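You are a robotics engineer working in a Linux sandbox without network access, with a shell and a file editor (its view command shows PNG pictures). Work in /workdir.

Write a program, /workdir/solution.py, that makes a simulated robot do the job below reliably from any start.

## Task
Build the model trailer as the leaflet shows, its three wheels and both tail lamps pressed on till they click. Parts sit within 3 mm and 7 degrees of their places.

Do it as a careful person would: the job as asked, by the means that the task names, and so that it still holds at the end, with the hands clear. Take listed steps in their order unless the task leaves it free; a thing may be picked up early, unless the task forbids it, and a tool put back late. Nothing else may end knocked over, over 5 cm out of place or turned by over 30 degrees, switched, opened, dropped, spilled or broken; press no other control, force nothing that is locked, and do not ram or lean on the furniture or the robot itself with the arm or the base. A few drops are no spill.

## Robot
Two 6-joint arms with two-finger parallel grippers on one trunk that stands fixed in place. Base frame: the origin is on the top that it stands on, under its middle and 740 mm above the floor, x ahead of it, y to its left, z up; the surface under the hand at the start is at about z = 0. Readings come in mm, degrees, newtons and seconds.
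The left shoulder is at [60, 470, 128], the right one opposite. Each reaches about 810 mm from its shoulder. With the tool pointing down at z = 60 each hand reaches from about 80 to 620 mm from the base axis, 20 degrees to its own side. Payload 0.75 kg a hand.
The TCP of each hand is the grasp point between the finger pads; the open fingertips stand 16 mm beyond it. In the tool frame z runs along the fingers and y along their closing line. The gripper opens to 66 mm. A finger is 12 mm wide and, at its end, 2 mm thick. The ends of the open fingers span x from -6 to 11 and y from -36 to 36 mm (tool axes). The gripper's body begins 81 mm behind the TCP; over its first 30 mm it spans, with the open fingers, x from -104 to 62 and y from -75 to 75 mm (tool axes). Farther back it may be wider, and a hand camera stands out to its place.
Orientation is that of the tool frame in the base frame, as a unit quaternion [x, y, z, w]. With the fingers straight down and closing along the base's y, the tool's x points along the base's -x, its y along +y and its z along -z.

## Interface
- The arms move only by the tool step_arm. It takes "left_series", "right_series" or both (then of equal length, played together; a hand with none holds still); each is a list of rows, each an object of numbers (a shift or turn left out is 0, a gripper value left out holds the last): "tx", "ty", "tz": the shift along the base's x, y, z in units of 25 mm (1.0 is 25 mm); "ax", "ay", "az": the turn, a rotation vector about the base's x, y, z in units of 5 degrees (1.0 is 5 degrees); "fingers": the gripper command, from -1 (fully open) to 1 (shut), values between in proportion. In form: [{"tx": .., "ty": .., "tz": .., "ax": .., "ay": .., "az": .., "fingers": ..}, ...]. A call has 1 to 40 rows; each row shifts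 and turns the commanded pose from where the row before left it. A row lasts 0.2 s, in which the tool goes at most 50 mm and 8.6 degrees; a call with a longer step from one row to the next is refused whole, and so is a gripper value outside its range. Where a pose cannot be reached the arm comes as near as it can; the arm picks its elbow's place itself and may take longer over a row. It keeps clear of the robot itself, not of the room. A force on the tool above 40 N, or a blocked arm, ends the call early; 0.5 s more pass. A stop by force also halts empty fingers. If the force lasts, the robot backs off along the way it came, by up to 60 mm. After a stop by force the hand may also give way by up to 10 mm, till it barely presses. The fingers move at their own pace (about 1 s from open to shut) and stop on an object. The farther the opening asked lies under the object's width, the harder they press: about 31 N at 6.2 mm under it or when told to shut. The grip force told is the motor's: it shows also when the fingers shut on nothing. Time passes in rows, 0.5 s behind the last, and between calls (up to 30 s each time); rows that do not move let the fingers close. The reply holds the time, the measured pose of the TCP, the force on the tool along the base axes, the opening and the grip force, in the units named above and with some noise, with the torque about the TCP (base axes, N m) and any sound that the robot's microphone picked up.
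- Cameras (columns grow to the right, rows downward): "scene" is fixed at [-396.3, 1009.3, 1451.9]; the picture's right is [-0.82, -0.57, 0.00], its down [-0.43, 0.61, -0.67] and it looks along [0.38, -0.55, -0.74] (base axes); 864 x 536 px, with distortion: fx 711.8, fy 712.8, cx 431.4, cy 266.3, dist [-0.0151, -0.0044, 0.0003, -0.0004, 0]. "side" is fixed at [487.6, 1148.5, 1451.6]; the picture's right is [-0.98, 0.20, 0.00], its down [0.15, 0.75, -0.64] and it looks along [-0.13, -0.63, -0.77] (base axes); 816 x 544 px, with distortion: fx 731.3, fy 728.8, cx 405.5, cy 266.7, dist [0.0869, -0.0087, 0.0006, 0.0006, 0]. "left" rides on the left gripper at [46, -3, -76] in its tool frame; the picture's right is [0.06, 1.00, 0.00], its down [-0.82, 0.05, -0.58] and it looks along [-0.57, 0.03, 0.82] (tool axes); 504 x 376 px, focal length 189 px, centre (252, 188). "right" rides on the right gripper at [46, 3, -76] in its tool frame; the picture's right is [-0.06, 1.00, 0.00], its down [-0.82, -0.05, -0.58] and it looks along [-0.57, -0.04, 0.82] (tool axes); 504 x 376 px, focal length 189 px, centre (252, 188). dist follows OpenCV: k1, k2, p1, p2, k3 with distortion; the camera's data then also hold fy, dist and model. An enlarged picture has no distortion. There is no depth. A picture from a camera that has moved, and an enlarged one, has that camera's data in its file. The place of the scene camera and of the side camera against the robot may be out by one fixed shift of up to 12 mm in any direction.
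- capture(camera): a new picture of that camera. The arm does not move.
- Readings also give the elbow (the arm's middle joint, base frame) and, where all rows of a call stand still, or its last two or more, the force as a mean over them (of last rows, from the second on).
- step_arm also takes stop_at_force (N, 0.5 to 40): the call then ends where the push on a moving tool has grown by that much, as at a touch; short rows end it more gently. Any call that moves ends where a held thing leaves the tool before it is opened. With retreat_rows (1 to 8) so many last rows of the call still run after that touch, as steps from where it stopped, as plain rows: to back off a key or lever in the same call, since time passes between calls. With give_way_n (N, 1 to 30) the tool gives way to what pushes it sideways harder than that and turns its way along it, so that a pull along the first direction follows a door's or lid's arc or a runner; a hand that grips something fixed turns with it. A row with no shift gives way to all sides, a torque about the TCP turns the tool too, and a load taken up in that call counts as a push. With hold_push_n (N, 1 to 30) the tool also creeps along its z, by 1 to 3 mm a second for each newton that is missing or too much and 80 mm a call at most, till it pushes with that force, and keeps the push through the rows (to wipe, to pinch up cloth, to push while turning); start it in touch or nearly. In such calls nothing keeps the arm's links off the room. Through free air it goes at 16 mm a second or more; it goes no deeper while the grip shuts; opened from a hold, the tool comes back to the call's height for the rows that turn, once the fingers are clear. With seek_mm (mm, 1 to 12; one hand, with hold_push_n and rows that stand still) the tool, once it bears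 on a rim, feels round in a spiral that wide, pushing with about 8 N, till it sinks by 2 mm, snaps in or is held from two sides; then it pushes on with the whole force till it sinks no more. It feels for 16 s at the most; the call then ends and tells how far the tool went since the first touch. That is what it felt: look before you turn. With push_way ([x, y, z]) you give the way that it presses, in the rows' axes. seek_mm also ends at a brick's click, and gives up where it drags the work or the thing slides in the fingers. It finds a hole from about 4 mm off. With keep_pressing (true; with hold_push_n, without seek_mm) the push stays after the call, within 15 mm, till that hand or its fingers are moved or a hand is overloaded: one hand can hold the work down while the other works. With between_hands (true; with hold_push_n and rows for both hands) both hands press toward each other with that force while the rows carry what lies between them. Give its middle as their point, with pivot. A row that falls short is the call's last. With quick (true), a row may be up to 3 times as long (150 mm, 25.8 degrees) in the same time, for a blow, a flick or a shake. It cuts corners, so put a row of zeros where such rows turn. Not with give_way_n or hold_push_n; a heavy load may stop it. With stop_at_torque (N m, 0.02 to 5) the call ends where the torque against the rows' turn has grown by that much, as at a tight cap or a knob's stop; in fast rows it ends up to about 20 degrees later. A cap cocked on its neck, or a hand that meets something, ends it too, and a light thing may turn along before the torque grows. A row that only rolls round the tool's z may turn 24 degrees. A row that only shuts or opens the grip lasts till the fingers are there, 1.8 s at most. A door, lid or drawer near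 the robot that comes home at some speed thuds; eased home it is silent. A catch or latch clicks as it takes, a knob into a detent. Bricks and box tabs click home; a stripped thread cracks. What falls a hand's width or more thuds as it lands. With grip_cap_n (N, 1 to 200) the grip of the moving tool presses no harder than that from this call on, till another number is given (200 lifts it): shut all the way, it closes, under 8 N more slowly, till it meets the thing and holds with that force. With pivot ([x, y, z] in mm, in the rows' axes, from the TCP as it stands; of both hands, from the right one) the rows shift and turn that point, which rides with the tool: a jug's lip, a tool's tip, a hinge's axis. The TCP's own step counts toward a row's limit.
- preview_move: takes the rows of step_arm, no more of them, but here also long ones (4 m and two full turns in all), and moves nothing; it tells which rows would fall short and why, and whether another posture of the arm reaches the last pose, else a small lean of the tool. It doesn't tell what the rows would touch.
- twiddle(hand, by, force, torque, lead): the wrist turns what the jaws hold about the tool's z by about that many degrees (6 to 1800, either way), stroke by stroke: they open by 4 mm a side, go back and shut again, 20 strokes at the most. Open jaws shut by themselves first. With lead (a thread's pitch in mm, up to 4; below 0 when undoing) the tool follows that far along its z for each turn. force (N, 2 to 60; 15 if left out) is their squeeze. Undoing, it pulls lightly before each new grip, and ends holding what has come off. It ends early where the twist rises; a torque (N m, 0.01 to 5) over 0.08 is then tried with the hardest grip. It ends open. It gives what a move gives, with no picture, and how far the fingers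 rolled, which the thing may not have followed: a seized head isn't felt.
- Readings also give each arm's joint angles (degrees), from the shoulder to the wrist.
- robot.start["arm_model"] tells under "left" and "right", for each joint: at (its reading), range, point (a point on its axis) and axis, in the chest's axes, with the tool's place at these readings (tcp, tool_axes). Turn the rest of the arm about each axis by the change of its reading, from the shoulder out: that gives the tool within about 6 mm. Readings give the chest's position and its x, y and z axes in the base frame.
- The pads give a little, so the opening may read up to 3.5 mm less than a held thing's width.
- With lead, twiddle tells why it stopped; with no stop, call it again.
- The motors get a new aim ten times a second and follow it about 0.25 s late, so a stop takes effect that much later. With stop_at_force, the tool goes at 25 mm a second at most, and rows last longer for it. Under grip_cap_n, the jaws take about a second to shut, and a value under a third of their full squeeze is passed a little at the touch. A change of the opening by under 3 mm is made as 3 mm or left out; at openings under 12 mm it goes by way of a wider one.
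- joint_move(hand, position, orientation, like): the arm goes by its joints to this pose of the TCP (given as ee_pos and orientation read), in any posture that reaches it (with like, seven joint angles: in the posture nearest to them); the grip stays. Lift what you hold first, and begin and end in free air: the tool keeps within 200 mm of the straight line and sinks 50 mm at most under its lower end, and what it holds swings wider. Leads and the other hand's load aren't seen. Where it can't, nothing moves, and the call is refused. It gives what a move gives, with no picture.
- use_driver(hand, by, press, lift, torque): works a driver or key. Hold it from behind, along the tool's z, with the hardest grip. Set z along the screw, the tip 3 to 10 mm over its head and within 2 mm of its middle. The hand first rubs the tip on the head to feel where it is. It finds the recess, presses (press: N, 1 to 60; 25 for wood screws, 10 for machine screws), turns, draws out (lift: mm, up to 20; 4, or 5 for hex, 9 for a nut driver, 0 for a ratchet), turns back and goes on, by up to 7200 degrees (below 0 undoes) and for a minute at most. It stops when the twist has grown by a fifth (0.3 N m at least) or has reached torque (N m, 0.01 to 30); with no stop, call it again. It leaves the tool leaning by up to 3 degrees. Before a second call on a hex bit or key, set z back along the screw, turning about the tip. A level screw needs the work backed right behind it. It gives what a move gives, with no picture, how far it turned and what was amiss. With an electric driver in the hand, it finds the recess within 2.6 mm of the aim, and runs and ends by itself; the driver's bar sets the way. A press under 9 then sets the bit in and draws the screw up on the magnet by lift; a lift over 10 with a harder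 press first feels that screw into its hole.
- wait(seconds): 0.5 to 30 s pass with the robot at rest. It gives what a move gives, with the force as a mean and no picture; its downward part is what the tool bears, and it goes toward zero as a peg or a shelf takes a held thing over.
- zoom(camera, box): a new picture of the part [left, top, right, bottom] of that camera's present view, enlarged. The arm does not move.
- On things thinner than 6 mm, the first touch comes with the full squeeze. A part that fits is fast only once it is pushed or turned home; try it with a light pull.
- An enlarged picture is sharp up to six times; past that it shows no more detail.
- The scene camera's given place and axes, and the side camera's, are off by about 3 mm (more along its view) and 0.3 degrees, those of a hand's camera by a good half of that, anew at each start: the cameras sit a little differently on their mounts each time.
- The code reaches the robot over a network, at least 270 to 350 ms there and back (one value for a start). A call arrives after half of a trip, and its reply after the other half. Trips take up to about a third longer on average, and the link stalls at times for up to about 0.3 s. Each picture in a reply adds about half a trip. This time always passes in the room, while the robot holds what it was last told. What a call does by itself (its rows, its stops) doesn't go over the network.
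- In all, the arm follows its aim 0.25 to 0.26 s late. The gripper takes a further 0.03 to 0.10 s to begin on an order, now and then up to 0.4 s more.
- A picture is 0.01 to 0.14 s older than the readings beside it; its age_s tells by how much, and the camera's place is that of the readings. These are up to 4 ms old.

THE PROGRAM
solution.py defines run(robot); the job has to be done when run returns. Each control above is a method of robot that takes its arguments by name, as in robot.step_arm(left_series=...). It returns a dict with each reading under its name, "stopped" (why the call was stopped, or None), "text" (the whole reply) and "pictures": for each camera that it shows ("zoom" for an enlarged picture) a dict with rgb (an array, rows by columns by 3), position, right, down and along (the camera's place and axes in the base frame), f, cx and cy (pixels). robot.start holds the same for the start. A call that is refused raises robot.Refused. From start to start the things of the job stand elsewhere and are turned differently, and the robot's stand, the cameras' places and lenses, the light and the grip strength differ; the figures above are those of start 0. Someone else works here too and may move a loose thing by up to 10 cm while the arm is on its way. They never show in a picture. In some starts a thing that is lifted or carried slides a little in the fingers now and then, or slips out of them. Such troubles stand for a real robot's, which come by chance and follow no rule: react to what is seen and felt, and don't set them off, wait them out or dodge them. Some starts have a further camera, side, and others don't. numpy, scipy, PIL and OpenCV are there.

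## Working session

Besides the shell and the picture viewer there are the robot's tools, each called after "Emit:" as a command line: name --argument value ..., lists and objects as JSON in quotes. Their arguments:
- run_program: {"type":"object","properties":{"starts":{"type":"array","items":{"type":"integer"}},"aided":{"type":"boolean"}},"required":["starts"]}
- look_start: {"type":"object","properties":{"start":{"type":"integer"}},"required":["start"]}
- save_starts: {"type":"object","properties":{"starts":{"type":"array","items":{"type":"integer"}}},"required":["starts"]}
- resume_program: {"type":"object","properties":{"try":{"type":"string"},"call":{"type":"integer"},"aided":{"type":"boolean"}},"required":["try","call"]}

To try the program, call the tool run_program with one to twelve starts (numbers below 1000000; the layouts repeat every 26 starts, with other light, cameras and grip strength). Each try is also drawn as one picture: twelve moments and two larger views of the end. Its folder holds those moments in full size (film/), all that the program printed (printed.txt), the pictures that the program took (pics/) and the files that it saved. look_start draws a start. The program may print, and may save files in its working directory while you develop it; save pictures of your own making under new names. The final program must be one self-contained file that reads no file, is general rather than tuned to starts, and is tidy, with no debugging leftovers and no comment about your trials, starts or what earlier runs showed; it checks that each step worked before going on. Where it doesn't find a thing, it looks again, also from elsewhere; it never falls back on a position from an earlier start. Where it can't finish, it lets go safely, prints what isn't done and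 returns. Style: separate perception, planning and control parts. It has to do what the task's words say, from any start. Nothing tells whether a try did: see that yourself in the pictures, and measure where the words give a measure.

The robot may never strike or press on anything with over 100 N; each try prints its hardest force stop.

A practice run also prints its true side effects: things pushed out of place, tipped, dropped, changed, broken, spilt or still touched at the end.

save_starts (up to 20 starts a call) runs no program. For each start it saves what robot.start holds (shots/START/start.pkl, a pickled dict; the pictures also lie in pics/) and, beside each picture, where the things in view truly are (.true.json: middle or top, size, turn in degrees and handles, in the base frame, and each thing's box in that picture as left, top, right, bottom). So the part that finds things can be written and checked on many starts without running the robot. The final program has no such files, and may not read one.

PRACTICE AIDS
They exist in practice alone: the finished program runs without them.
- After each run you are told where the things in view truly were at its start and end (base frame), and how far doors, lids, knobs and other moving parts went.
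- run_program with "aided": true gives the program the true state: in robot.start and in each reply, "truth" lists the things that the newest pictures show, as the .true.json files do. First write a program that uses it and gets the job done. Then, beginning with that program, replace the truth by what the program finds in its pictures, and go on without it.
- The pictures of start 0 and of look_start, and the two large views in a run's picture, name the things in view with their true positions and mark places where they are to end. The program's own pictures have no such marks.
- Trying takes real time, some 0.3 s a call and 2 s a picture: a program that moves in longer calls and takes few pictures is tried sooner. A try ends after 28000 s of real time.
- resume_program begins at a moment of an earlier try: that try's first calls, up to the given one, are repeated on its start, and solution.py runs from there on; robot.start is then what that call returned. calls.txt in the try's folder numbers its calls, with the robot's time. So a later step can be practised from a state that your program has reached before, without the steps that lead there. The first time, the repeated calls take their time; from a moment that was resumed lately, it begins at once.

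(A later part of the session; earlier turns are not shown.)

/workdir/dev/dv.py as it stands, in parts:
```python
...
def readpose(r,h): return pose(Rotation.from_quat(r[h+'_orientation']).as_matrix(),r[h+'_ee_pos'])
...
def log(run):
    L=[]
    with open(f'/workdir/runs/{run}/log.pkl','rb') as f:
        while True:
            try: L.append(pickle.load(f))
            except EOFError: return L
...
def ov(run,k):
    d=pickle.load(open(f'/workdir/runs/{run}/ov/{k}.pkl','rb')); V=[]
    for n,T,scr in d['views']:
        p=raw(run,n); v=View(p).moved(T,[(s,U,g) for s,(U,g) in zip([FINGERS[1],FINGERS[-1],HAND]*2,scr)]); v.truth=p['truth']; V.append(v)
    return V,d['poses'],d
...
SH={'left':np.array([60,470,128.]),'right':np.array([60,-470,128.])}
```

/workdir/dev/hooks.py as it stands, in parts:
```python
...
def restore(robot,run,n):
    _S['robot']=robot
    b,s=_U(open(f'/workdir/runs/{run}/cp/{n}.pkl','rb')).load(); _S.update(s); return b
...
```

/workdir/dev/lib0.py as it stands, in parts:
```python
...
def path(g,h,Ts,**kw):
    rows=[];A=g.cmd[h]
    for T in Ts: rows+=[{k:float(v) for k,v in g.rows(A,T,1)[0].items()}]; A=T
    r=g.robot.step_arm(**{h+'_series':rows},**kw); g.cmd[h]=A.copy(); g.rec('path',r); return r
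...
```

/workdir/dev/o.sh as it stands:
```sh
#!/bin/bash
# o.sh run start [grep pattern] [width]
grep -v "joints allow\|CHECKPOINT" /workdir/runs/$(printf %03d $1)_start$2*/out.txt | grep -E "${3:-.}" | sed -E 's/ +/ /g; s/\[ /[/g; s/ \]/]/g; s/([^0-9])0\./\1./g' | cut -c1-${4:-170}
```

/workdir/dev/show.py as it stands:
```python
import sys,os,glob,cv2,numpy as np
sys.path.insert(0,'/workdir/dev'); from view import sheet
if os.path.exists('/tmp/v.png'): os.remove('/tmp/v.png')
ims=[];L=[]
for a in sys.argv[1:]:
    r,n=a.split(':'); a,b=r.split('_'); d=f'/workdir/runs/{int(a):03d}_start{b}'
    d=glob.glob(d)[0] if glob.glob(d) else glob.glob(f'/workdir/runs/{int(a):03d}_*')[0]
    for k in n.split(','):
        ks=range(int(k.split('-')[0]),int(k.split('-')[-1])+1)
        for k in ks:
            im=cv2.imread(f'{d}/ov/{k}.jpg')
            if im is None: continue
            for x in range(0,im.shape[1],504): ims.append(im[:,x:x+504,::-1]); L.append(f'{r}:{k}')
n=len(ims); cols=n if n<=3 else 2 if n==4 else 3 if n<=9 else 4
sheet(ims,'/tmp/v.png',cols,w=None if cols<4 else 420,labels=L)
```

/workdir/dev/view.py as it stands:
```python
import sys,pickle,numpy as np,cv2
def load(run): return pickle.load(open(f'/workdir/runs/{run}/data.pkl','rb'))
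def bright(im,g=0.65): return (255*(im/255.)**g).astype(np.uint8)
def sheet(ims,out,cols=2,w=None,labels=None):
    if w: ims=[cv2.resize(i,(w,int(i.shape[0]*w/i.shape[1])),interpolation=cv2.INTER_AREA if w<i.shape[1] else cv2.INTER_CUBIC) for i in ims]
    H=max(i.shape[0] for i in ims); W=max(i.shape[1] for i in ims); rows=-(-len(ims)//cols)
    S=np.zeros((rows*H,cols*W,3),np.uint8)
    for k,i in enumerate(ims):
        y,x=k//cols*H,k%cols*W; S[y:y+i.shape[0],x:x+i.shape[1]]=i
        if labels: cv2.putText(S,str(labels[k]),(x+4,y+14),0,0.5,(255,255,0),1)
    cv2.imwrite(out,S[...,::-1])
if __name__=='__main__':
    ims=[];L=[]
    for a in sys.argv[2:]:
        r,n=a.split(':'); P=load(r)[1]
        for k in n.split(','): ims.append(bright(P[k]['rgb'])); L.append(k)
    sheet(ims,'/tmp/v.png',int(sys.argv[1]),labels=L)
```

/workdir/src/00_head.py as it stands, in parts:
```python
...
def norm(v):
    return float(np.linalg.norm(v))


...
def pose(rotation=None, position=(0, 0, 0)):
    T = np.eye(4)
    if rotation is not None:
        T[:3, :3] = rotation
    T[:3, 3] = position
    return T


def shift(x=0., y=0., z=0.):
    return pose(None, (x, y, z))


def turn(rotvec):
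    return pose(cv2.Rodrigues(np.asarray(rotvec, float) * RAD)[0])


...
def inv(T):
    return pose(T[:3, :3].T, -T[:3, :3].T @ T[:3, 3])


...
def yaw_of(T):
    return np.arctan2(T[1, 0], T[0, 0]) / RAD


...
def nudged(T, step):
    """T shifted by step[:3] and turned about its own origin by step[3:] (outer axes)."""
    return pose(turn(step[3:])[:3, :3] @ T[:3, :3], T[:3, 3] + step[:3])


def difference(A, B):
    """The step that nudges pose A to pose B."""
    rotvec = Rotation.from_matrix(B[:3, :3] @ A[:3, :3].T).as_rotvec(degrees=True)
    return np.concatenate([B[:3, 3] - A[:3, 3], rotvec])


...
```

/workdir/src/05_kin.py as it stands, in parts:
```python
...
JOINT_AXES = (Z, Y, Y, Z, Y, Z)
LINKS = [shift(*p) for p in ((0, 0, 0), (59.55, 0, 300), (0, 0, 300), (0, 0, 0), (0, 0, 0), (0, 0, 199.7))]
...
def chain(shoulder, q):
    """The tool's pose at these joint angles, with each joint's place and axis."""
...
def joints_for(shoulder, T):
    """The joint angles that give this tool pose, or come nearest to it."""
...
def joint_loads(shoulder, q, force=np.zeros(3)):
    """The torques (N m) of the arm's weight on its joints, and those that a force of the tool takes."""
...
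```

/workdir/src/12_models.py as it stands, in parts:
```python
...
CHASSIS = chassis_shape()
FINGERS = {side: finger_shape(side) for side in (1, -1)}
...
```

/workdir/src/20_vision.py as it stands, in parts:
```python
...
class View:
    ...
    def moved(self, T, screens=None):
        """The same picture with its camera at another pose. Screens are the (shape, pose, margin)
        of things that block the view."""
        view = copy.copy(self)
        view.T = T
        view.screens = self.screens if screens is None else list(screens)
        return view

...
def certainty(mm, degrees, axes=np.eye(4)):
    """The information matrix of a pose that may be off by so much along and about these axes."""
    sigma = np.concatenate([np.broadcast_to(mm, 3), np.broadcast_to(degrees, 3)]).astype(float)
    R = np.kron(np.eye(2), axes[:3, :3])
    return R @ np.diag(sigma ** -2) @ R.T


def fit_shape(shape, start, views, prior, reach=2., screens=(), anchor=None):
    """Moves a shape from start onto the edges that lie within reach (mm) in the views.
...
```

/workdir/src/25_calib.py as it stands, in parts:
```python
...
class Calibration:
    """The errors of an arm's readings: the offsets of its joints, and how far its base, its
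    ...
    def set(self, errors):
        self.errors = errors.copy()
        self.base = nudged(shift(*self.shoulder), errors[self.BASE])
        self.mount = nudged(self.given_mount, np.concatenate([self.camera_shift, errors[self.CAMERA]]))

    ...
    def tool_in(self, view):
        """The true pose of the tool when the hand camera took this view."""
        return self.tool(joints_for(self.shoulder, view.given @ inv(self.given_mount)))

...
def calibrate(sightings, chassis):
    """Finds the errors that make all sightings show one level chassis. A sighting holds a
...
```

View /tmp/v.png

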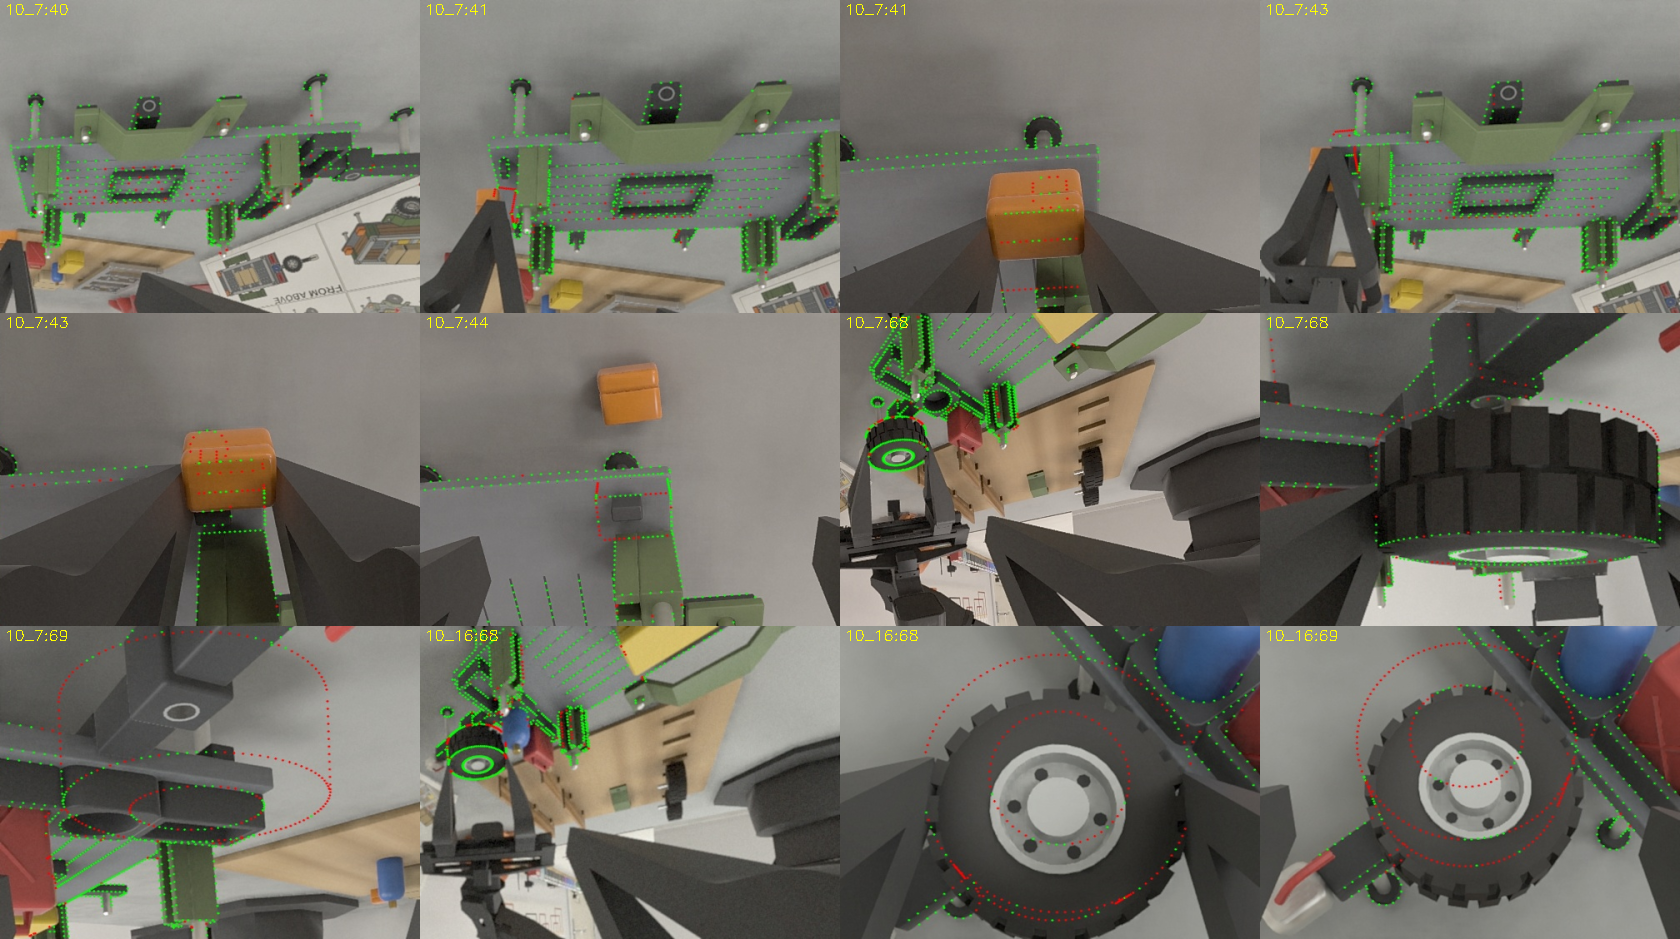

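```bash
cd /workdir && dev/o.sh 10 6 "sight|track" 100; dev/o.sh 10 7 "track" 100;  dev/o.sh 10 16 "track" 100; cat > /tmp/t1.py <<'E'
exec(open('/workdir/dev/dv.py').read())
run='010_start6'
cp=sorted(int(os.path.basename(f)[:-4]) for f in glob.glob(f'runs/{run}/cp/*'))
b=restore(None,run,cp[0]); S=[]
for k in list(range(1,14))+[34]:
    V,P,d=ov(run,k); v=V[0]; arm=getattr(b.rig,d['a'][1])
    f=fit_shape(CHASSIS,P[0],[v],certainty(20,5),2); 
    print(k,arm.name,round(f.support,2),joints_for(arm.shoulder,v.given@inv(arm.calibration.given_mount)).round(0),np.sqrt(np.diag(np.linalg.inv(f.information))),difference(b.chassis,arm.calibration.tool_in(v)@arm.calibration.mount@inv(v.T)@f.T))
    if f.support>.72: S.append((arm.calibration,v,f))
ch,m=calibrate(S,b.chassis); print(m,ch[:2,3],yaw_of(ch)); [print(a.calibration.errors) for a in b.rig.arms]
E
python /tmp/t1.py
```

```text
#9 14s sight left .87 725 [ov1]
#11 24s sight left .90 710 [ov2]
#13 30s sight left .88 728 [ov3]
#15 34s sight left .90 719 [ov4]
#17 41s sight left .90 715 [ov5]
#19 47s sight left .88 724 [ov6]
#28 62s sight right .70 691 [ov7]
#30 68s sight right .85 706 [ov8]
#32 75s sight right .88 722 [ov9]
#34 79s sight right .88 709 [ov10]
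#36 87s sight right .88 655 [ov11]
#38 92s sight right .88 710 [ov12]
#40 98s sight right .89 723 [ov13]
#71 147s track right .92 [3.11 -2.43 -.99 -.19 -.23 -.41] [ov34]
#117 227s track left .90 [-2.55 1.75 -.31 -.01 .07 -.74] [ov46]
#161 298s track left .91 [.21 -.14 -.05 -.03 -. .03] [ov58]
#194 373s track right .91 [2.85 -2.32 -1.13 -.18 -.22 -.39] [ov65]
#217 412s track right .88 [-.45 .63 -1.17 -.1 -.14 .06] [ov71]
#261 484s track left .80 [-2.13 3.33 -.15 -. .1 .64] [ov83]
#71 145s track right .91 [.62 -.35 -.18 -.05 -.11 .01] [ov34]
#94 190s track left .82 [-.79 .09 .09 .06 .04 .04] [ov40]
#121 241s track left .87 [.42 .02 -.04 .05 .04 -.01] [ov46]
#144 279s track left .87 [.02 .07 .29 .06 .03 .07] [ov52]
#177 349s track right .91 [.18 -.17 -.41 .01 -.06 .02] [ov59]
#223 425s track right .90 [.47 .12 .01 -.06 -.07 -.01] [ov71]
#246 467s track right .90 [-.61 . -.33 -.02 -.04 .03] [ov77]
#271 513s track left .80 [-.19 .18 .29 .08 .02 .09] [ov83]
#71 141s track right .87 [.22 -.43 -.14 -.04 -.05 -.02] [ov34]
#103 204s track left .89 [-.47 .61 .17 .06 .07 -.01] [ov41]
#127 248s track left .84 [.11 -.02 .3 .08 .04 .02] [ov47]
#151 296s track left .87 [. -.14 .06 .06 .04 .02] [ov53]
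#174 342s track right .82 [.06 .11 -.23 .04 -.02 .11] [ov59]
#220 412s track right .87 [.44 -.45 -.05 -.02 -.03 -.07] [ov71]
#243 454s track right .83 [-.02 .13 .06 .04 -.03 -.01] [ov77]
#268 500s track left .87 [-.3 .11 .14 .09 -. .1] [ov83]
1 left 0.87 [-63. -17. 102.  -0.  72.   1.] [0.2  0.34 0.31 0.2  0.15 0.11] [-0.03 -0.27 -0.2   0.    0.02 -0.01]
2 left 0.9 [-65.  20.  66.   1.  87.   2.] [0.1  0.15 0.15 0.14 0.11 0.05] [ 0.1   0.07  0.11  0.01 -0.02  0.02]
3 left 0.88 [-77.  19.  70.  24.  79.  73.] [0.14 0.22 0.24 0.23 0.18 0.06] [ 0.07 -0.29 -0.29 -0.25 -0.09 -0.  ]
4 left 0.9 [-72.  16.  74.  12.  67. 145.] [0.12 0.15 0.19 0.16 0.16 0.03] [ 0.08 -0.09 -0.03 -0.06  0.04 -0.  ]
5 left 0.9 [-47.   4.  92. -21.  69.  58.] [0.1  0.21 0.17 0.11 0.08 0.06] [-0.03  0.12  0.08  0.02  0.   -0.01]
6 left 0.88 [-57.  18.  72. -20.  79. -78.] [0.13 0.2  0.2  0.2  0.18 0.06] [-0.04  0.25  0.07  0.2  -0.03  0.01]
7 right 0.87 [ 64. -23. 108.   1.  73.  -1.] [0.12 0.25 0.22 0.12 0.09 0.06] [ 0.77  0.   -0.27 -0.04 -0.13 -0.04]
8 right 0.85 [65. 11. 81.  1. 82. -1.] [0.11 0.2  0.19 0.18 0.13 0.06] [-0.02 -0.06  0.02 -0.07  0.09  0.05]
9 right 0.88 [ 77.  10.  85. -21.  73. -72.] [0.11 0.18 0.22 0.18 0.14 0.04] [-0.02  0.02 -0.16  0.07  0.09  0.07]
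10 right 0.88 [  71.    5.   90.  -10.   60. -144.] [0.14 0.21 0.26 0.23 0.19 0.04] [-0.   -0.    0.17 -0.08 -0.01 -0.06]
11 right 0.88 [ 87.  -5. 104. -21.  64.  63.] [0.17 0.14 0.19 0.12 0.09 0.04] [ 0.09  0.11 -0.05  0.07 -0.06 -0.01]
12 right 0.88 [ 43.  -3. 102.  25.  65. -63.] [0.08 0.17 0.13 0.1  0.08 0.06] [-0.01 -0.03  0.01 -0.02 -0.05 -0.02]
13 right 0.89 [53.  8. 87. 25. 71. 72.] [0.1  0.17 0.19 0.17 0.14 0.04] [-0.08 -0.05  0.11  0.03  0.09  0.01]
34 right 0.92 [ 72. -21. 133.   6.  15.  -5.] [0.09 0.13 0.11 0.07 0.05 0.04] [ 3.17 -2.43 -1.04 -0.23 -0.28 -0.43]
[ 1.13  0.95  1.36  0.86  0.57  1.16  5.54  1.21  1.32  2.36  5.97  3.22  1.72 15.88] [235.77 -35.22] -162.76307418495978
[-0.03  0.05  0.   -2.28  0.92  3.13 -0.02  0.87  0.67  0.07 -0.26 -0.   -1.09 -0.68 -0.33 -0.   -0.01  0.01]
[ 0.08  0.1   0.03 -1.55  3.45  0.09  0.02 -0.87  0.72 -0.28 -0.24  0.   -0.47  0.18  0.74 -0.13  0.03 -0.  ]
```

```bash
cd /workdir && cat >> /tmp/t1.py <<'E'
base=Calibration.SPREAD.copy()
for name,sl,k in (('joints',slice(0,6),10),('base',slice(6,12),10),('tool',slice(12,15),10),('cam',slice(15,18),10),('all',slice(0,18),10)):
    Calibration.SPREAD=base.copy(); Calibration.SPREAD[sl]*=k
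    for _ in range(2): ch,m=calibrate(S,b.chassis)
    print(name,m[6:],ch[:2,3],yaw_of(ch)); print('   ',b.rig.right.calibration.errors)
print(b.rig.right.calibration.given_mount, b.rig.left.calibration.given_mount)
for k in (13,34,65,71): print([t for t in ov(run,k)[0][0].truth if 'chassis' in t['name']][0]['centre'])
E
python /tmp/t1.py | tail -22; python dev/show.py 10_6:7,34,65,46
```

```text
[ 0.08  0.1   0.03 -1.55  3.45  0.09  0.02 -0.87  0.72 -0.28 -0.24  0.   -0.47  0.18  0.74 -0.13  0.03 -0.  ]
joints [ 5.57  1.23  1.33  2.36  5.97  3.19  1.75 15.86] [235.79 -35.21] -162.76517515180677
    [ 0.08  0.11  0.02 -1.55  3.46  0.09  0.03 -0.88  0.7  -0.28 -0.24  0.   -0.47  0.18  0.72 -0.13  0.03 -0.  ]
base [ 5.85  1.19  1.38  2.38  5.89  3.14  1.62 15.61] [235.48 -35.13] -162.72874354011014
    [ 0.15  0.07  0.02 -1.54  3.45  0.12  0.23 -1.05  0.89 -0.33 -0.24  0.   -0.47  0.19  0.82 -0.13  0.03 -0.  ]
tool [ 5.7   1.28  1.41  2.38  6.03  3.29  1.8  15.52] [235.78 -35.2 ] -162.77550492686876
    [ 0.08  0.08  0.03 -1.55  3.44  0.1   0.02 -0.93  0.83 -0.3  -0.24  0.   -0.5   0.19  0.88 -0.13  0.03  0.  ]
cam [ 5.46  1.22  1.3   2.46  5.98  3.23  1.72 15.89] [235.77 -35.21] -162.7642845253556
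    [ 0.08  0.09  0.03 -1.54  3.45  0.14  0.02 -0.88  0.71 -0.28 -0.25  0.   -0.5   0.09  0.74 -0.14  0.04 -0.06]
all [ 5.79  1.33  1.49  2.51  5.88  3.39  1.85 15.19] [235.65 -34.33] -162.49702607211412
    [ 0.4   0.05  0.03 -1.54  3.44  0.15  2.29 -1.12  0.98 -0.35 -0.26  0.   -0.52  0.14  0.98 -0.15  0.04 -0.  ]
[[ -0.06  -0.82  -0.57  45.75]
 [  1.    -0.05  -0.04   3.36]
 [  0.    -0.57   0.82 -75.9 ]
 [  0.     0.     0.     1.  ]] [[  0.06  -0.82  -0.57  44.87]
 [  1.     0.05   0.03  -2.98]
 [  0.    -0.58   0.82 -76.4 ]
 [  0.     0.     0.     1.  ]]
[298.0, -15.0, 46.0]
[298.0, -15.0, 46.0]
[298.0, -16.0, 46.0]
[298.0, -16.0, 46.0]
```

View /tmp/v.png

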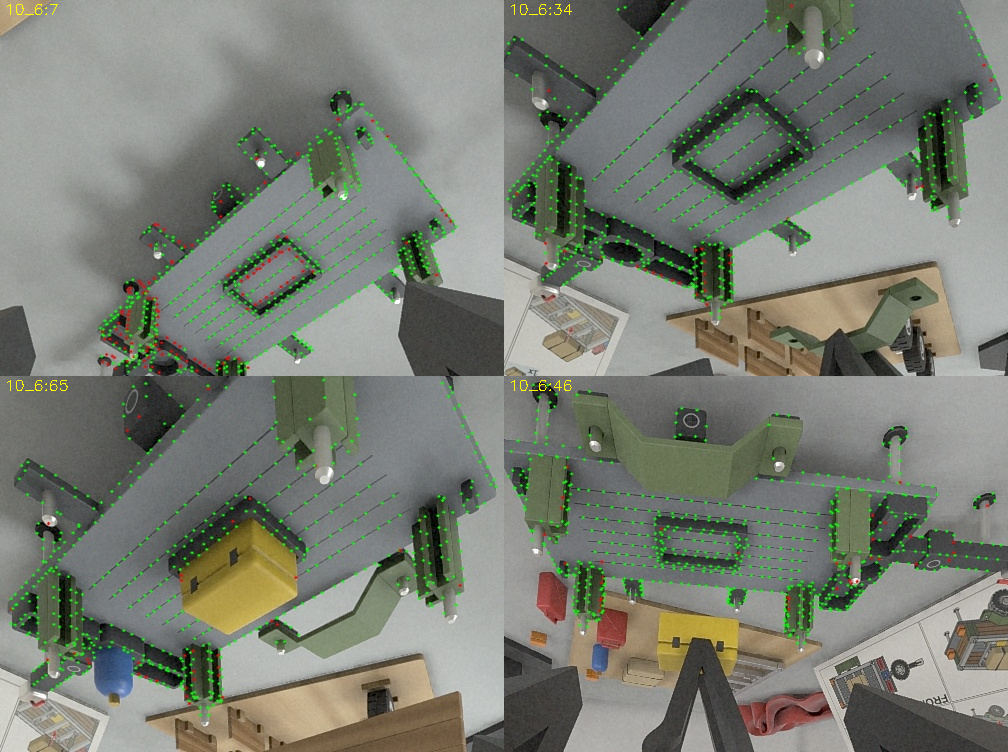

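```bash
cd /workdir && cat > /tmp/t2.py <<'E'
exec(open('/workdir/dev/dv.py').read())
from scipy.optimize import least_squares
import re
D={}
for s in (6,7,16):
    run=f'010_start{s}'
    cp=sorted(int(os.path.basename(f)[:-4]) for f in glob.glob(f'runs/{run}/cp/*'))
    b=restore(None,run,cp[0])
    ks=[(l.split()[2],l.split()[3],int(re.search(r'\[ov(\d+)',l).group(1))) for l in open(f'runs/{run}/out.txt') if ' sight ' in l or ' track ' in l]
    for arm in b.rig.arms:
        S=[]
        for what,name,k in [x for x in ks if x[1]==arm.name and x[0]=='sight']+[x for x in ks if x[1]==arm.name and x[0]=='track'][:1]:
            V,P,d=ov(run,k); v=V[0]; f=fit_shape(CHASSIS,P[0],[v],certainty(20,5),2); f=fit_shape(CHASSIS,f.T,[v],certainty(20,5),1)
            q=joints_for(arm.shoulder,v.given@inv(arm.calibration.given_mount))
            w=np.linalg.cholesky(np.linalg.inv(np.linalg.inv(f.information)+np.diag([0.15]*3+[0.03]*3)**2)).T
            S.append((q,inv(v.T)@f.T,w,joint_loads(arm.shoulder,q)[0]))
        c=arm.calibration
        def res(x,ex):
            e=x[3:21]; E=np.zeros((6,5)); 
            for (j,m),val in zip(ex,x[21:]): E[j,m]=val
            c.set(e); ch=nudged(b.chassis,np.array([x[0],x[1],0,0,0,x[2]])); r=[]
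            for q,M,w,tau in S:
                T=c.base
                for j in range(6):
                    a=JOINT_AXES[j]; T=T@turn(X*E[j,0]+np.cross(a,X)*E[j,1])@turn(a*(q[j]+e[j]+E[j,2]*q[j]/100+E[j,3]*tau[j]+E[j,4]*np.tanh(tau[j]/0.02)))@LINKS[j]
                r.append(w@difference(ch,T@shift(*e[12:15])@c.mount@M))
            return np.concatenate(r+[e/c.SPREAD,x[21:]/3])
        x0=np.r_[0,0,0,c.errors]; r0=least_squares(res,x0,args=([],),max_nfev=6); out=[]
        allx=[(j,m) for j in range(6) for m in range(5)]; xa=np.r_[r0.x,np.zeros(30)]; n=res(xa,allx)
        J=np.array([(res(xa+1e-3*e,allx)-n)/1e-3 for e in np.eye(51)]).T
        for i,e in enumerate(allx):
            Jk=J[:,list(range(21))+[21+i]]; d=np.linalg.lstsq(Jk,-n,rcond=None)[0]; out.append((round(((n+Jk@d)**2).sum(),1),f'j{e[0]+1}',('twx','twy','gain','flex','play')[e[1]],round(d[-1],2)))
        print(s,arm.name,len(S),round(2*r0.cost,1),str(sorted(out)[:4]).replace('np.float64',''))
E
python /tmp/t2.py
```

```text
6 left 7 16.1 [((12.5), 'j4', 'twx', (-0.07)), ((13.7), 'j2', 'gain', (0.2)), ((13.8), 'j2', 'flex', (0.02)), ((14.2), 'j4', 'flex', (-0.18))]
6 right 8 252.7 [((111.7), 'j5', 'twx', (-0.5)), ((113.0), 'j3', 'twx', (0.37)), ((116.7), 'j6', 'twx', (-0.52)), ((175.3), 'j3', 'twy', (0.82))]
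7 left 8 18.0 [((16.2), 'j3', 'twx', (0.03)), ((16.6), 'j6', 'twx', (-0.05)), ((16.9), 'j4', 'play', (-0.02)), ((17.1), 'j5', 'twx', (-0.03))]
7 right 7 16.8 [((10.9), 'j5', 'twx', (-0.1)), ((11.5), 'j4', 'twx', (-0.09)), ((12.7), 'j3', 'twx', (0.06)), ((15.0), 'j1', 'twy', (0.68))]
16 left 8 35.8 [((31.2), 'j4', 'play', (0.05)), ((31.9), 'j3', 'twy', (-0.24)), ((32.4), 'j4', 'gain', (-0.28)), ((32.9), 'j4', 'flex', (0.2))]
16 right 7 11.5 [((9.7), 'j2', 'twx', (0.11)), ((10.7), 'j5', 'twx', (-0.03)), ((10.8), 'j1', 'gain', (0.1)), ((10.8), 'j6', 'gain', (0.03))]
```

```bash
cd /workdir && cat > /tmp/t3.py <<'E'
exec(open('/workdir/dev/dv.py').read())
run='010_start6'; b=restore(None,run,61); arm=b.rig.right; L={n:r for n,_,_,r in log(run)}
for k,n in ((7,27),(8,29),(9,31),(13,39),(34,70),(65,193),(71,216)):
    v=ov(run,k)[0][0]; r=L[n]
    print(k,joints_for(arm.shoulder,v.given@inv(arm.calibration.given_mount)),joints_for(arm.shoulder,readpose(r,'right')),r['right_joint angles'],v.f,v.centre,v.rgb.shape)
for k in (34,65,71):
    V,P,d=ov(run,k); v=V[0]
    for sd in (1,-1):
        T=v.T@inv(arm.calibration.mount)@shift(0,sd*33); f=fit_shape(FINGERS[sd],T,[v.moved(v.T,())],certainty(3,.02),3); print(k,sd,round(f.support,2),f.count,(inv(T)@f.T)[:3,3])
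E
python /tmp/t3.py; grep -c . runs/010_start6/calls.txt; cat runs/010_start6/pics/07[12]_zoom.json | head -60 | tr -d '\n ' | cut -c1-900
```

```text
7 [ 64.19 -23.32 107.56   1.01  72.7   -1.13] [ 64.23 -23.32 107.57   0.91  72.82  -0.94] [64.3, -23.3, 0.0, 107.6, 0.8, 72.8, -0.9] 576.5 [207.2 422.7] (376, 504, 3)
8 [64.61 10.77 80.81  0.52 82.42 -0.63] [64.72 10.84 80.7   0.51 82.58 -0.38] [64.7, 10.8, 0.0, 80.8, 0.4, 82.5, -0.5] 360.2 [209.5 356.4] (376, 504, 3)
9 [ 76.95   9.56  84.56 -20.78  73.13 -71.63] [ 77.11   9.41  84.82 -20.85  73.02 -71.29] [77.2, 9.4, 0.0, 84.9, -21.0, 73.0, -71.3] 391.4 [227.6 294.3] (376, 504, 3)
13 [53.38  8.39 86.61 24.8  71.27 71.77] [53.34  8.4  86.71 24.82 71.23 71.75] [53.3, 8.4, 0.0, 86.7, 24.9, 71.3, 71.7] 368.7 [290.6 330.1] (376, 504, 3)
34 [ 72.33 -20.63 133.26   5.97  14.76  -4.86] [ 72.61 -20.68 133.2    4.78  14.86  -3.43] [72.6, -20.7, 0.0, 133.2, 5.0, 15.0, -3.7] 452.0 [349.7 449.7] (376, 504, 3)
65 [ 69.71 -23.68 135.32   7.89  15.84  -6.27] [ 69.92 -23.65 135.23   7.06  15.91  -5.28] [70.0, -23.7, 0.0, 135.2, 6.9, 16.0, -5.2] 478.0 [308.5 475.6] (376, 504, 3)
71 [ 59.88 -19.7  131.73   5.43  14.94  -4.  ] [ 60.15 -19.79 131.68   4.17  15.12  -2.54] [60.1, -19.8, 0.0, 131.7, 4.6, 15.1, -3.1] 363.1 [101.5 361.1] (376, 504, 3)
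34 1 0.0 0 [0. 0. 0.]
34 -1 0.91 19 [-0.18  0.07 -0.06]
65 1 0.86 14 [-0.05 -0.02 -0.09]
65 -1 0.0 0 [0. 0. 0.]
71 1 0.94 48 [-0.14 -0.    0.2 ]
71 -1 0.0 0 [0. 0. 0.]
274
{"position":[271.7,301.0,304.9],"right":[-0.1078,0.9931,0.0461],"down":[0.9109,0.0801,0.4046],"along":[0.3981,0.0856,-0.9133],"f":715.2,"cx":83.4,"cy":394.5,"age_s":0.028}
```

```bash
cd /workdir && cat > /tmp/t3.py <<'E'
exec(open('/workdir/dev/dv.py').read())
for s in (6,7):
    run=f'010_start{s}'; b=restore(None,run,sorted(int(os.path.basename(f)[:-4]) for f in glob.glob(f'runs/{run}/cp/*'))[0]); L={n:r for n,_,_,r in log(run)}
    zs=[int(l.split()[0]) for l in open(f'runs/{run}/calls.txt') if 'zoom' in l]
    D={'left':[],'right':[]}
    for i,n in enumerate(zs):
        p=pickle.load(open(f'runs/{run}/raw/{i+1}.pkl','rb')); G=pose(Rotation.from_matrix(np.array([p[k] for k in('right','down','along')]).T).as_matrix(),p['position'])
        r=L[max(k for k in L if k<n)]
        for a in b.rig.arms:
            d=difference(a.calibration.given_mount,inv(readpose(r,a.name))@G)
            if norm(d)<8: D[a.name].append(np.r_[n,d,G[:3,3]])
    for h in D: A=np.array(D[h]); print(s,h,A.mean(0)[1:7],A.std(0)[1:7])
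    if s==6: print(A[:26])
    R=[(r['right_ee_pos'],r['right_orientation']) for n,r in L.items() if 3<n<16]; print(R)
E
python /tmp/t3.py
```

```text
6 left [0.7  0.8  0.52 0.01 0.04 0.03] [1.05 1.22 1.1  0.09 0.06 0.05]
6 right [ 0.36 -0.52  0.04 -0.05 -0.03 -0.09] [0.4  0.43 0.29 0.06 0.05 0.04]
[[  23.      0.65    0.09   -0.26    0.     -0.11   -0.13  252.4  -397.5   299.6 ]
 [  25.      0.46   -0.09   -0.35   -0.06   -0.02   -0.13  252.7  -397.1   299.7 ]
 [  28.     -0.27   -0.1    -0.     -0.08   -0.13   -0.12  160.5  -251.2   325.4 ]
 [  30.      0.11   -0.89    0.12   -0.     -0.12   -0.14  220.1  -123.3   275.4 ]
 [  32.      0.87   -1.03    0.25   -0.06   -0.01   -0.14  236.    -80.1   290.8 ]
 [  34.      1.59   -0.72    0.31    0.06    0.     -0.09  256.    -40.8   304.8 ]
 [  36.     -0.06   -0.17    0.     -0.06   -0.09   -0.03   82.5  -122.2   256.6 ]
 [  38.      0.31   -1.23   -0.17   -0.     -0.13   -0.17  305.3  -221.3   255.6 ]
 [  40.      0.41    0.25   -0.39   -0.03   -0.01   -0.06  239.1   -76.4   296.7 ]
 [  42.      0.45    0.09   -0.25   -0.11   -0.04   -0.09  272.7  -293.8   300.5 ]
 [  43.      0.45   -0.01   -0.26   -0.1    -0.04   -0.09  272.7  -293.9   300.5 ]
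 [  44.      0.53   -0.11   -0.14   -0.09   -0.02   -0.08  272.6  -294.    300.4 ]
 [  45.      0.62   -0.22   -0.13   -0.09   -0.01   -0.08  272.5  -294.1   300.4 ]
 [  46.      0.72   -0.32   -0.12   -0.07   -0.     -0.08  272.4  -294.2   300.4 ]
 [  47.      0.8    -0.42   -0.01   -0.07    0.01   -0.08  272.3  -294.3   300.3 ]
 [  48.      0.98   -0.53    0.12   -0.06    0.     -0.09  272.1  -294.4   300.2 ]
 [  49.      1.07   -0.54    0.14   -0.06    0.01   -0.09  272.   -294.4   300.2 ]
 [  50.      1.07   -0.64    0.13   -0.06    0.01   -0.09  272.   -294.5   300.2 ]
 [  71.      0.3    -1.03    0.32   -0.07   -0.02   -0.11  143.3  -184.2   203.  ]
 [  73.      0.38   -1.11    0.37   -0.16   -0.09   -0.08  143.2  -184.2   203.  ]
 [  76.      0.34   -0.91    0.35   -0.05   -0.07   -0.06  143.1  -184.3   203.  ]
 [  79.      0.32   -1.01    0.37   -0.06   -0.08   -0.07  143.1  -184.4   203.  ]
 [  82.      0.32   -1.01    0.37   -0.06   -0.09   -0.09  143.   -184.4   203.  ]
 [  85.      0.4    -1.01    0.43   -0.07   -0.1    -0.1   143.   -184.4   203.  ]
 [  88.      0.22   -0.97    0.24    0.04   -0.01   -0.09  143.   -184.5   203.1 ]
 [  91.      0.19   -0.84    0.29    0.03   -0.02   -0.1   142.9  -184.5   203.1 ]]
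[([297.7, -401.7, 222.8], [0.001, 1.0, 0.002, 0.005]), ([297.6, -401.8, 222.7], [0.001, 1.0, 0.002, 0.005]), ([297.4, -401.9, 222.6], [0.001, 1.0, 0.002, 0.005]), ([296.9, -402.3, 222.3], [0.001, 1.0, 0.003, 0.005]), ([296.8, -402.4, 222.3], [0.001, 1.0, 0.003, 0.005]), ([296.7, -402.4, 222.3], [0.001, 1.0, 0.003, 0.005])]
7 left [ 0.75 -0.97 -0.73  0.02 -0.   -0.04] [0.83 0.77 0.55 0.07 0.06 0.06]
7 right [-0.7  -0.1  -0.09  0.08  0.04 -0.1 ] [0.37 0.5  0.33 0.08 0.1  0.12]
[([298.1, -399.0, 224.1], [0.0, 1.0, 0.001, 0.006]), ([298.3, -398.9, 224.1], [0.0, 1.0, 0.001, 0.006]), ([298.1, -398.9, 224.0], [0.0, 1.0, 0.001, 0.006]), ([297.8, -398.8, 223.8], [0.0, 1.0, 0.001, 0.006]), ([297.4, -399.0, 223.6], [0.0, 1.0, 0.001, 0.006]), ([297.3, -398.9, 223.7], [0.0, 1.0, 0.001, 0.006])]
```

```bash
cd /workdir && python - <<'E'
import sys; sys.path.insert(0,'dev')
from view import *
P=load('008_start4')[1]; Q=load('008_start7')[1]
ks=['jerrycan0','jerrycan1','gasbottle1','toolchest0','toolchest1','tentcase0','tentcase1','lamp0','lamp1','roofrack0','roofrack1']
sheet([bright(P[k]['rgb']) for k in ks]+[bright(Q['trailerwheel1']['rgb'])],'/tmp/v.png',4,w=460,labels=ks+['w'])
E
```

```text
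(no output)
```

View /tmp/v.png

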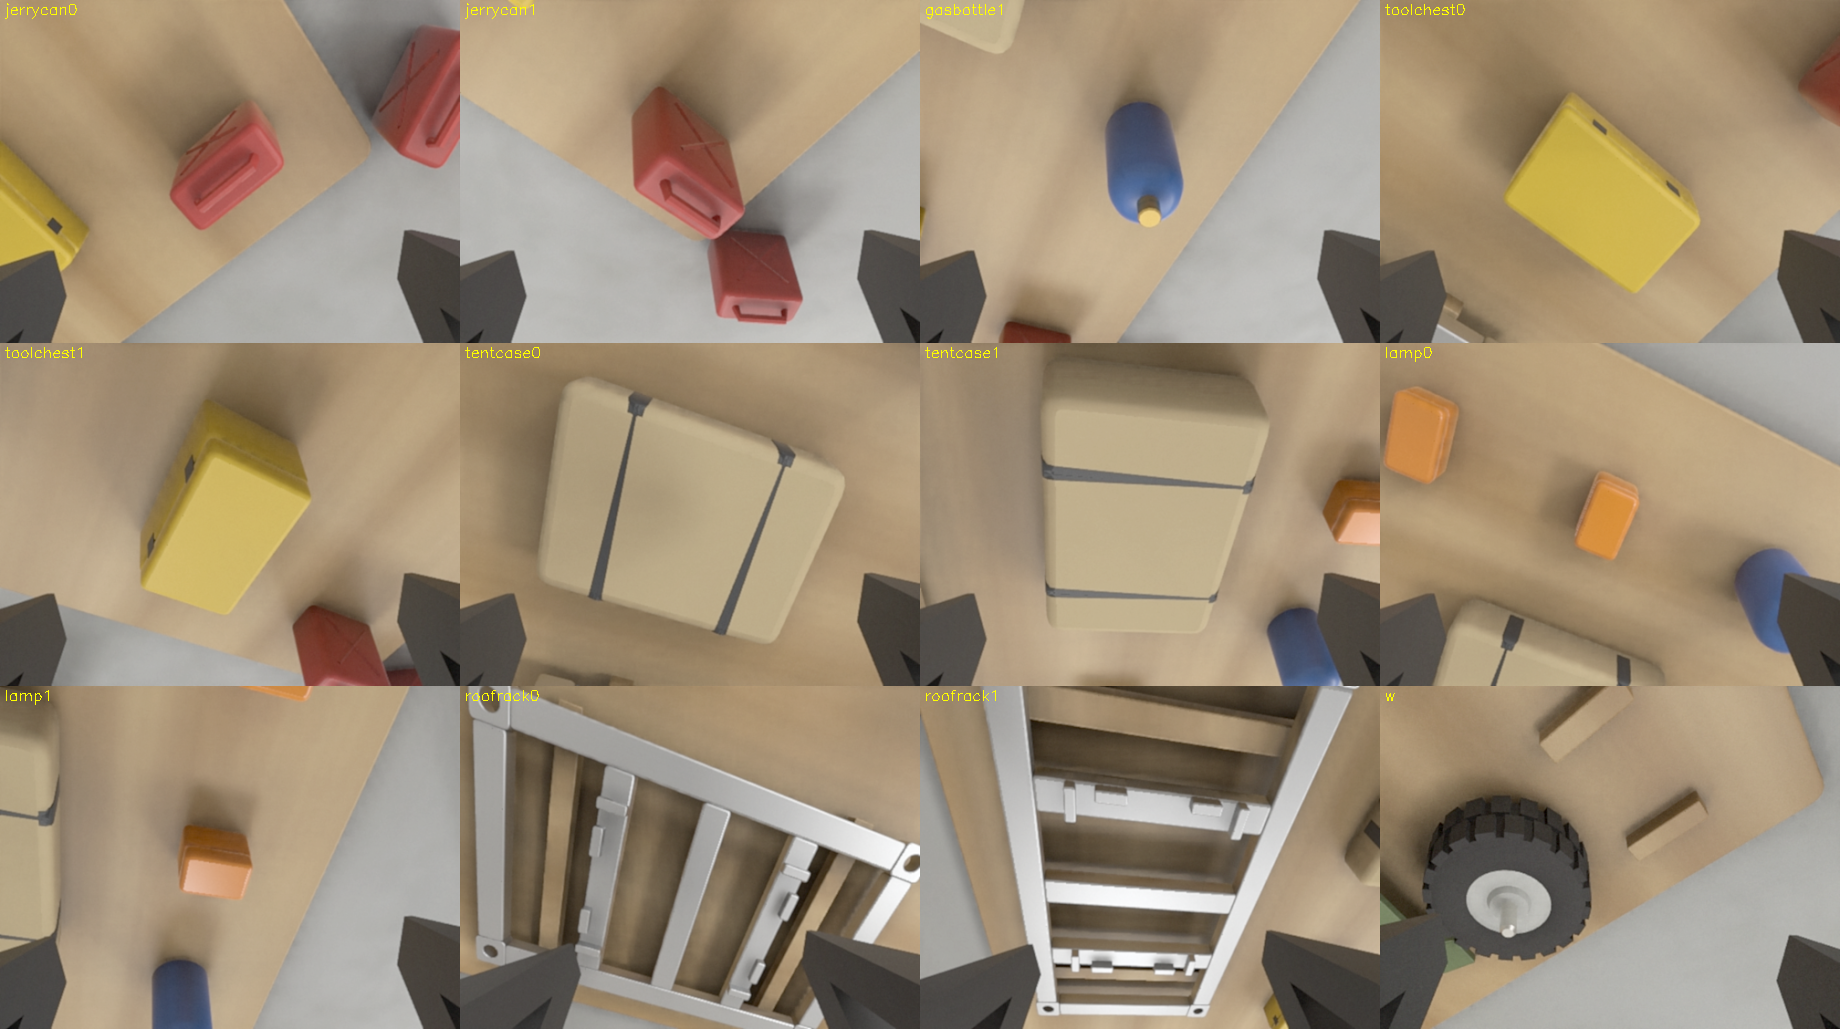

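```bash
cd /workdir && cat >> dev/dv.py <<'E'
def moves(run):
    L=[]
    with open(f'/workdir/runs/{run}/moves.pkl','rb') as f:
        while True:
            try: L.append(pickle.load(f))
            except EOFError: return L
E
cat > /tmp/t3.py <<'E'
exec(open('/workdir/dev/dv.py').read())
for n,name,start,path,ways,aim,q,st,op in moves('010_start16'):
    if name!='left': continue
    sh=SH[name]; d=difference(chain(sh,path[-1])[0],chain(sh,q)[0]); prev=path[-2] if len(path)>1 else start
    print(n,len(path),'last',(path[-1]-prev).round(1),'err',(q-path[-1]),'xyz',d[:3].round(1))
E
python /tmp/t3.py | sed -E 's/ +/ /g; s/\[ /[/g; s/ \]/]/g; s/([^0-9])0\./\1./g' | head -48
```

```text
2 6 last [-2.8 -2.9 4.3 -. -1.6 -2.7] err [-.17 -.56 -.34 .26 .01 -.17] xyz [.3 .1 4.2]
8 12 last [-3.9 .4 -.8 -. -1.3 1.4] err [-.09 -.49 -.19 -.14 -.39 -.02] xyz [-.6 -1. 4.7]
10 8 last [.1 3.7 -2.9 .1 1.6 .1] err [-.01 -.69 .07 .21 -.57 .45] xyz [.9 -.5 5.1]
12 10 last [-1.3 -. .4 2.4 -.7 6.9] err [.49 -.74 -1.12 -.95 .78 1.24] xyz [.9 .9 10.5]
14 12 last [.5 -.3 .6 -.9 -1.2 6.1] err [.18 .53 -2.29 -.91 2.44 1.18] xyz [-.2 -1.1 7.]
16 30 last [-.5 -.3 .5 .4 .1 -7.] err [-.44 -.6 .05 1.3 .14 -.58] xyz [.9 .7 5.4]
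18 18 last [2.4 .1 -. -2.6 -. 7.] err [.43 -.39 -.4 -.95 .15 .73] xyz [.9 -.9 6.]
20 20 last [-.5 .7 -.8 -. .4 -6.7] err [-.31 -.13 -1.18 1.05 .73 -1.] xyz [1.3 -.5 6.2]
22 10 last [3.6 -3.1 2.9 2.2 1.1 5.6] err [-.47 -.95 -.61 .43 .49 -.18] xyz [-1.1 -.2 7.3]
51 4 last [-3.6 4. -3.1 -1.9 2.3 -3.7] err [-.3 -.4 -.78 .48 .66 -.44] xyz [.1 .2 5.8]
63 15 last [. 1.6 1.8 . -3.4 -.] err [.68 -1.06 .09 -.75 .25 .59] xyz [.7 1.5 5.6]
66 4 last [-.2 1.1 .6 .3 -1.6 -.4] err [.62 -1.07 .28 -.86 -.05 .94] xyz [.5 1. 4.9]
67 7 last [-.1 .6 .2 .2 -.7 -.2] err [.62 -1.28 .42 -1.1 .02 .88] xyz [-.3 1. 5.6]
69 6 last [-. -.5 -.4 . 1. -.] err [.23 -1.04 -.19 -.93 .67 .85] xyz [-1. -1. 6.7]
70 25 last [. .7 2.3 . -3. -.1] err [-.26 -.13 -.99 1.02 1.36 -.88] xyz [1.5 .5 6.2]
72 7 last [. .4 .7 -.2 -1.2 .1] err [-.26 -.08 -1.05 1.12 1.47 -.62] xyz [1.9 .1 6.]
75 12 last [. .2 .2 . -.4 -.] err [-.32 -.07 -.93 .73 1.33 -.47] xyz [.3 -.6 5.2]
78 4 last [.2 .1 .4 -.3 -.7 .2] err [-.51 -.32 -.29 1.01 .71 -.68] xyz [-.6 .2 3.9]
82 7 last [-. -.3 -.7 -. 1. .] err [-.66 -.37 -.89 1.17 .97 -.75] xyz [-.3 -1.6 7.5]
85 14 last [-.6 -3.5 3.7 -.3 -3.6 6.3] err [.15 -.42 -.03 -.53 -.68 .79] xyz [.3 -1.3 4.3]
94 4 last [2.6 2.1 -1.4 .3 -.5 -.4] err [.43 -.3 -.32 -.68 -.69 .58] xyz [2.7 -1.8 6.]
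117 4 last [3. -.6 .7 -.1 .3 .1] err [-.24 -.64 .11 .74 -.67 -.69] xyz [-.1 -.8 4.7]
141 2 last [-.7 3.7 -2.7 . -.5 -.1] err [-.1 -.73 .25 .63 -.78 -.76] xyz [.1 -.1 4.9]
166 22 last [. 3.1 1.1 2. -2.4 -4.] err [-.21 -.36 .06 .26 1.69 -.47] xyz [2.1 3.3 4.8]
169 3 last [1.1 1.8 -.9 -.2 -.8 -1.] err [-.7 -.01 -.21 .37 1.36 -.5] xyz [-.6 -.4 3.8]
170 7 last [.7 .5 .1 .6 -.8 -.3] err [-.46 -.34 -.29 .02 1.51 .24] xyz [.4 . 5.3]
172 6 last [-. -.9 -.3 -.6 .6 1.1] err [-.21 -.45 -.31 .32 1.31 .23] xyz [1.4 . 6.]
173 21 last [. .8 1.2 -.4 -1.4 1.5] err [-.4 -.54 -.75 1.24 .58 -1.46] xyz [-.9 -.5 6.1]
175 7 last [.1 .6 .5 -.5 -.7 .9] err [-.38 -.2 -1.1 1.25 .65 -1.52] xyz [.3 -1.5 4.9]
178 10 last [. .2 .2 -.1 -.3 .2] err [-.27 -1.11 -1.49 .49 1.62 -1.76] xyz [.1 -3. 16.9]
181 3 last [-. -.3 .2 .6 .1 -.3] err [-.22 -.3 -.68 1.5 1.07 -1.74] xyz [-.3 2.1 3.7]
184 11 last [. .2 .2 -.1 -.3 .2] err [-.4 -1.04 -1.09 .76 1.29 -1.7] xyz [-1. -2.3 13.7]
187 3 last [.4 -. -.2 -1. .6 .4] err [-.5 -.33 -1.24 1.38 1.02 -1.42] xyz [-.4 -1.5 7.]
190 12 last [. .2 .1 -.1 -.2 .2] err [-.49 -.97 -1.1 .75 1.34 -1.53] xyz [-2. -2.9 13.1]
193 3 last [.5 .1 -.1 -1. .6 .4] err [-.5 -.11 -1.42 1.32 .69 -1.11] xyz [.8 -2.7 5.7]
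196 11 last [. .2 .1 -.1 -.2 .2] err [-.57 -.93 -1.03 .8 1.21 -1.77] xyz [-2.6 -3.2 12.2]
199 3 last [.7 .2 .2 -2. .6 1.3] err [-.31 -.1 -.82 1.3 .84 -1.22] xyz [-.9 .2 2.6]
208 7 last [.5 -.4 -.2 .2 .7 -.1] err [.01 .03 -.3 -.14 .24 .09] xyz [.3 -.7 1.7]
212 13 last [-. 1.2 1.6 . -2.7 -.] err [. -.13 .12 -.08 .02 .23] xyz [-.7 -. .3]
215 4 last [-. .7 .6 -.1 -1.4 -.2] err [.03 -.16 .37 .15 -.13 -.51] xyz [-1.3 1.1 -.6]
216 6 last [-. .5 .2 -. -.7 .1] err [.08 .02 .3 -.19 -.45 .1] xyz [-.4 .1 -1.4]
218 6 last [. -.5 -.4 . .9 -.] err [. -.15 .08 -.13 -.04 .18] xyz [-.3 -.3 .6]
219 19 last [-3.4 .8 -1.2 . .4 2.1] err [-.15 -.14 .26 .05 .05 .11] xyz [-1.4 .8 -.2]
221 6 last [. .4 .8 -. -1.2 -.] err [.05 .04 .28 .09 -.16 -.08] xyz [.3 1. -1.8]
224 10 last [. .1 .2 . -.4 -.] err [.03 .12 -.02 -.15 -.01 .18] xyz [-.2 -.2 -.8]
227 8 last [. .3 .3 -. -.6 .] err [-.14 -.12 -.26 . .3 .02] xyz [-.8 -.9 2.2]
231 7 last [-. -.3 -.7 -. 1. .] err [-.04 -.05 -.21 -.09 .15 -.08] xyz [-.4 -.7 1.4]
235 14 last [. 1. 1.6 . -2.6 -.] err [-.05 .08 .01 .11 .05 -.23] xyz [-.3 .1 -.6]
```

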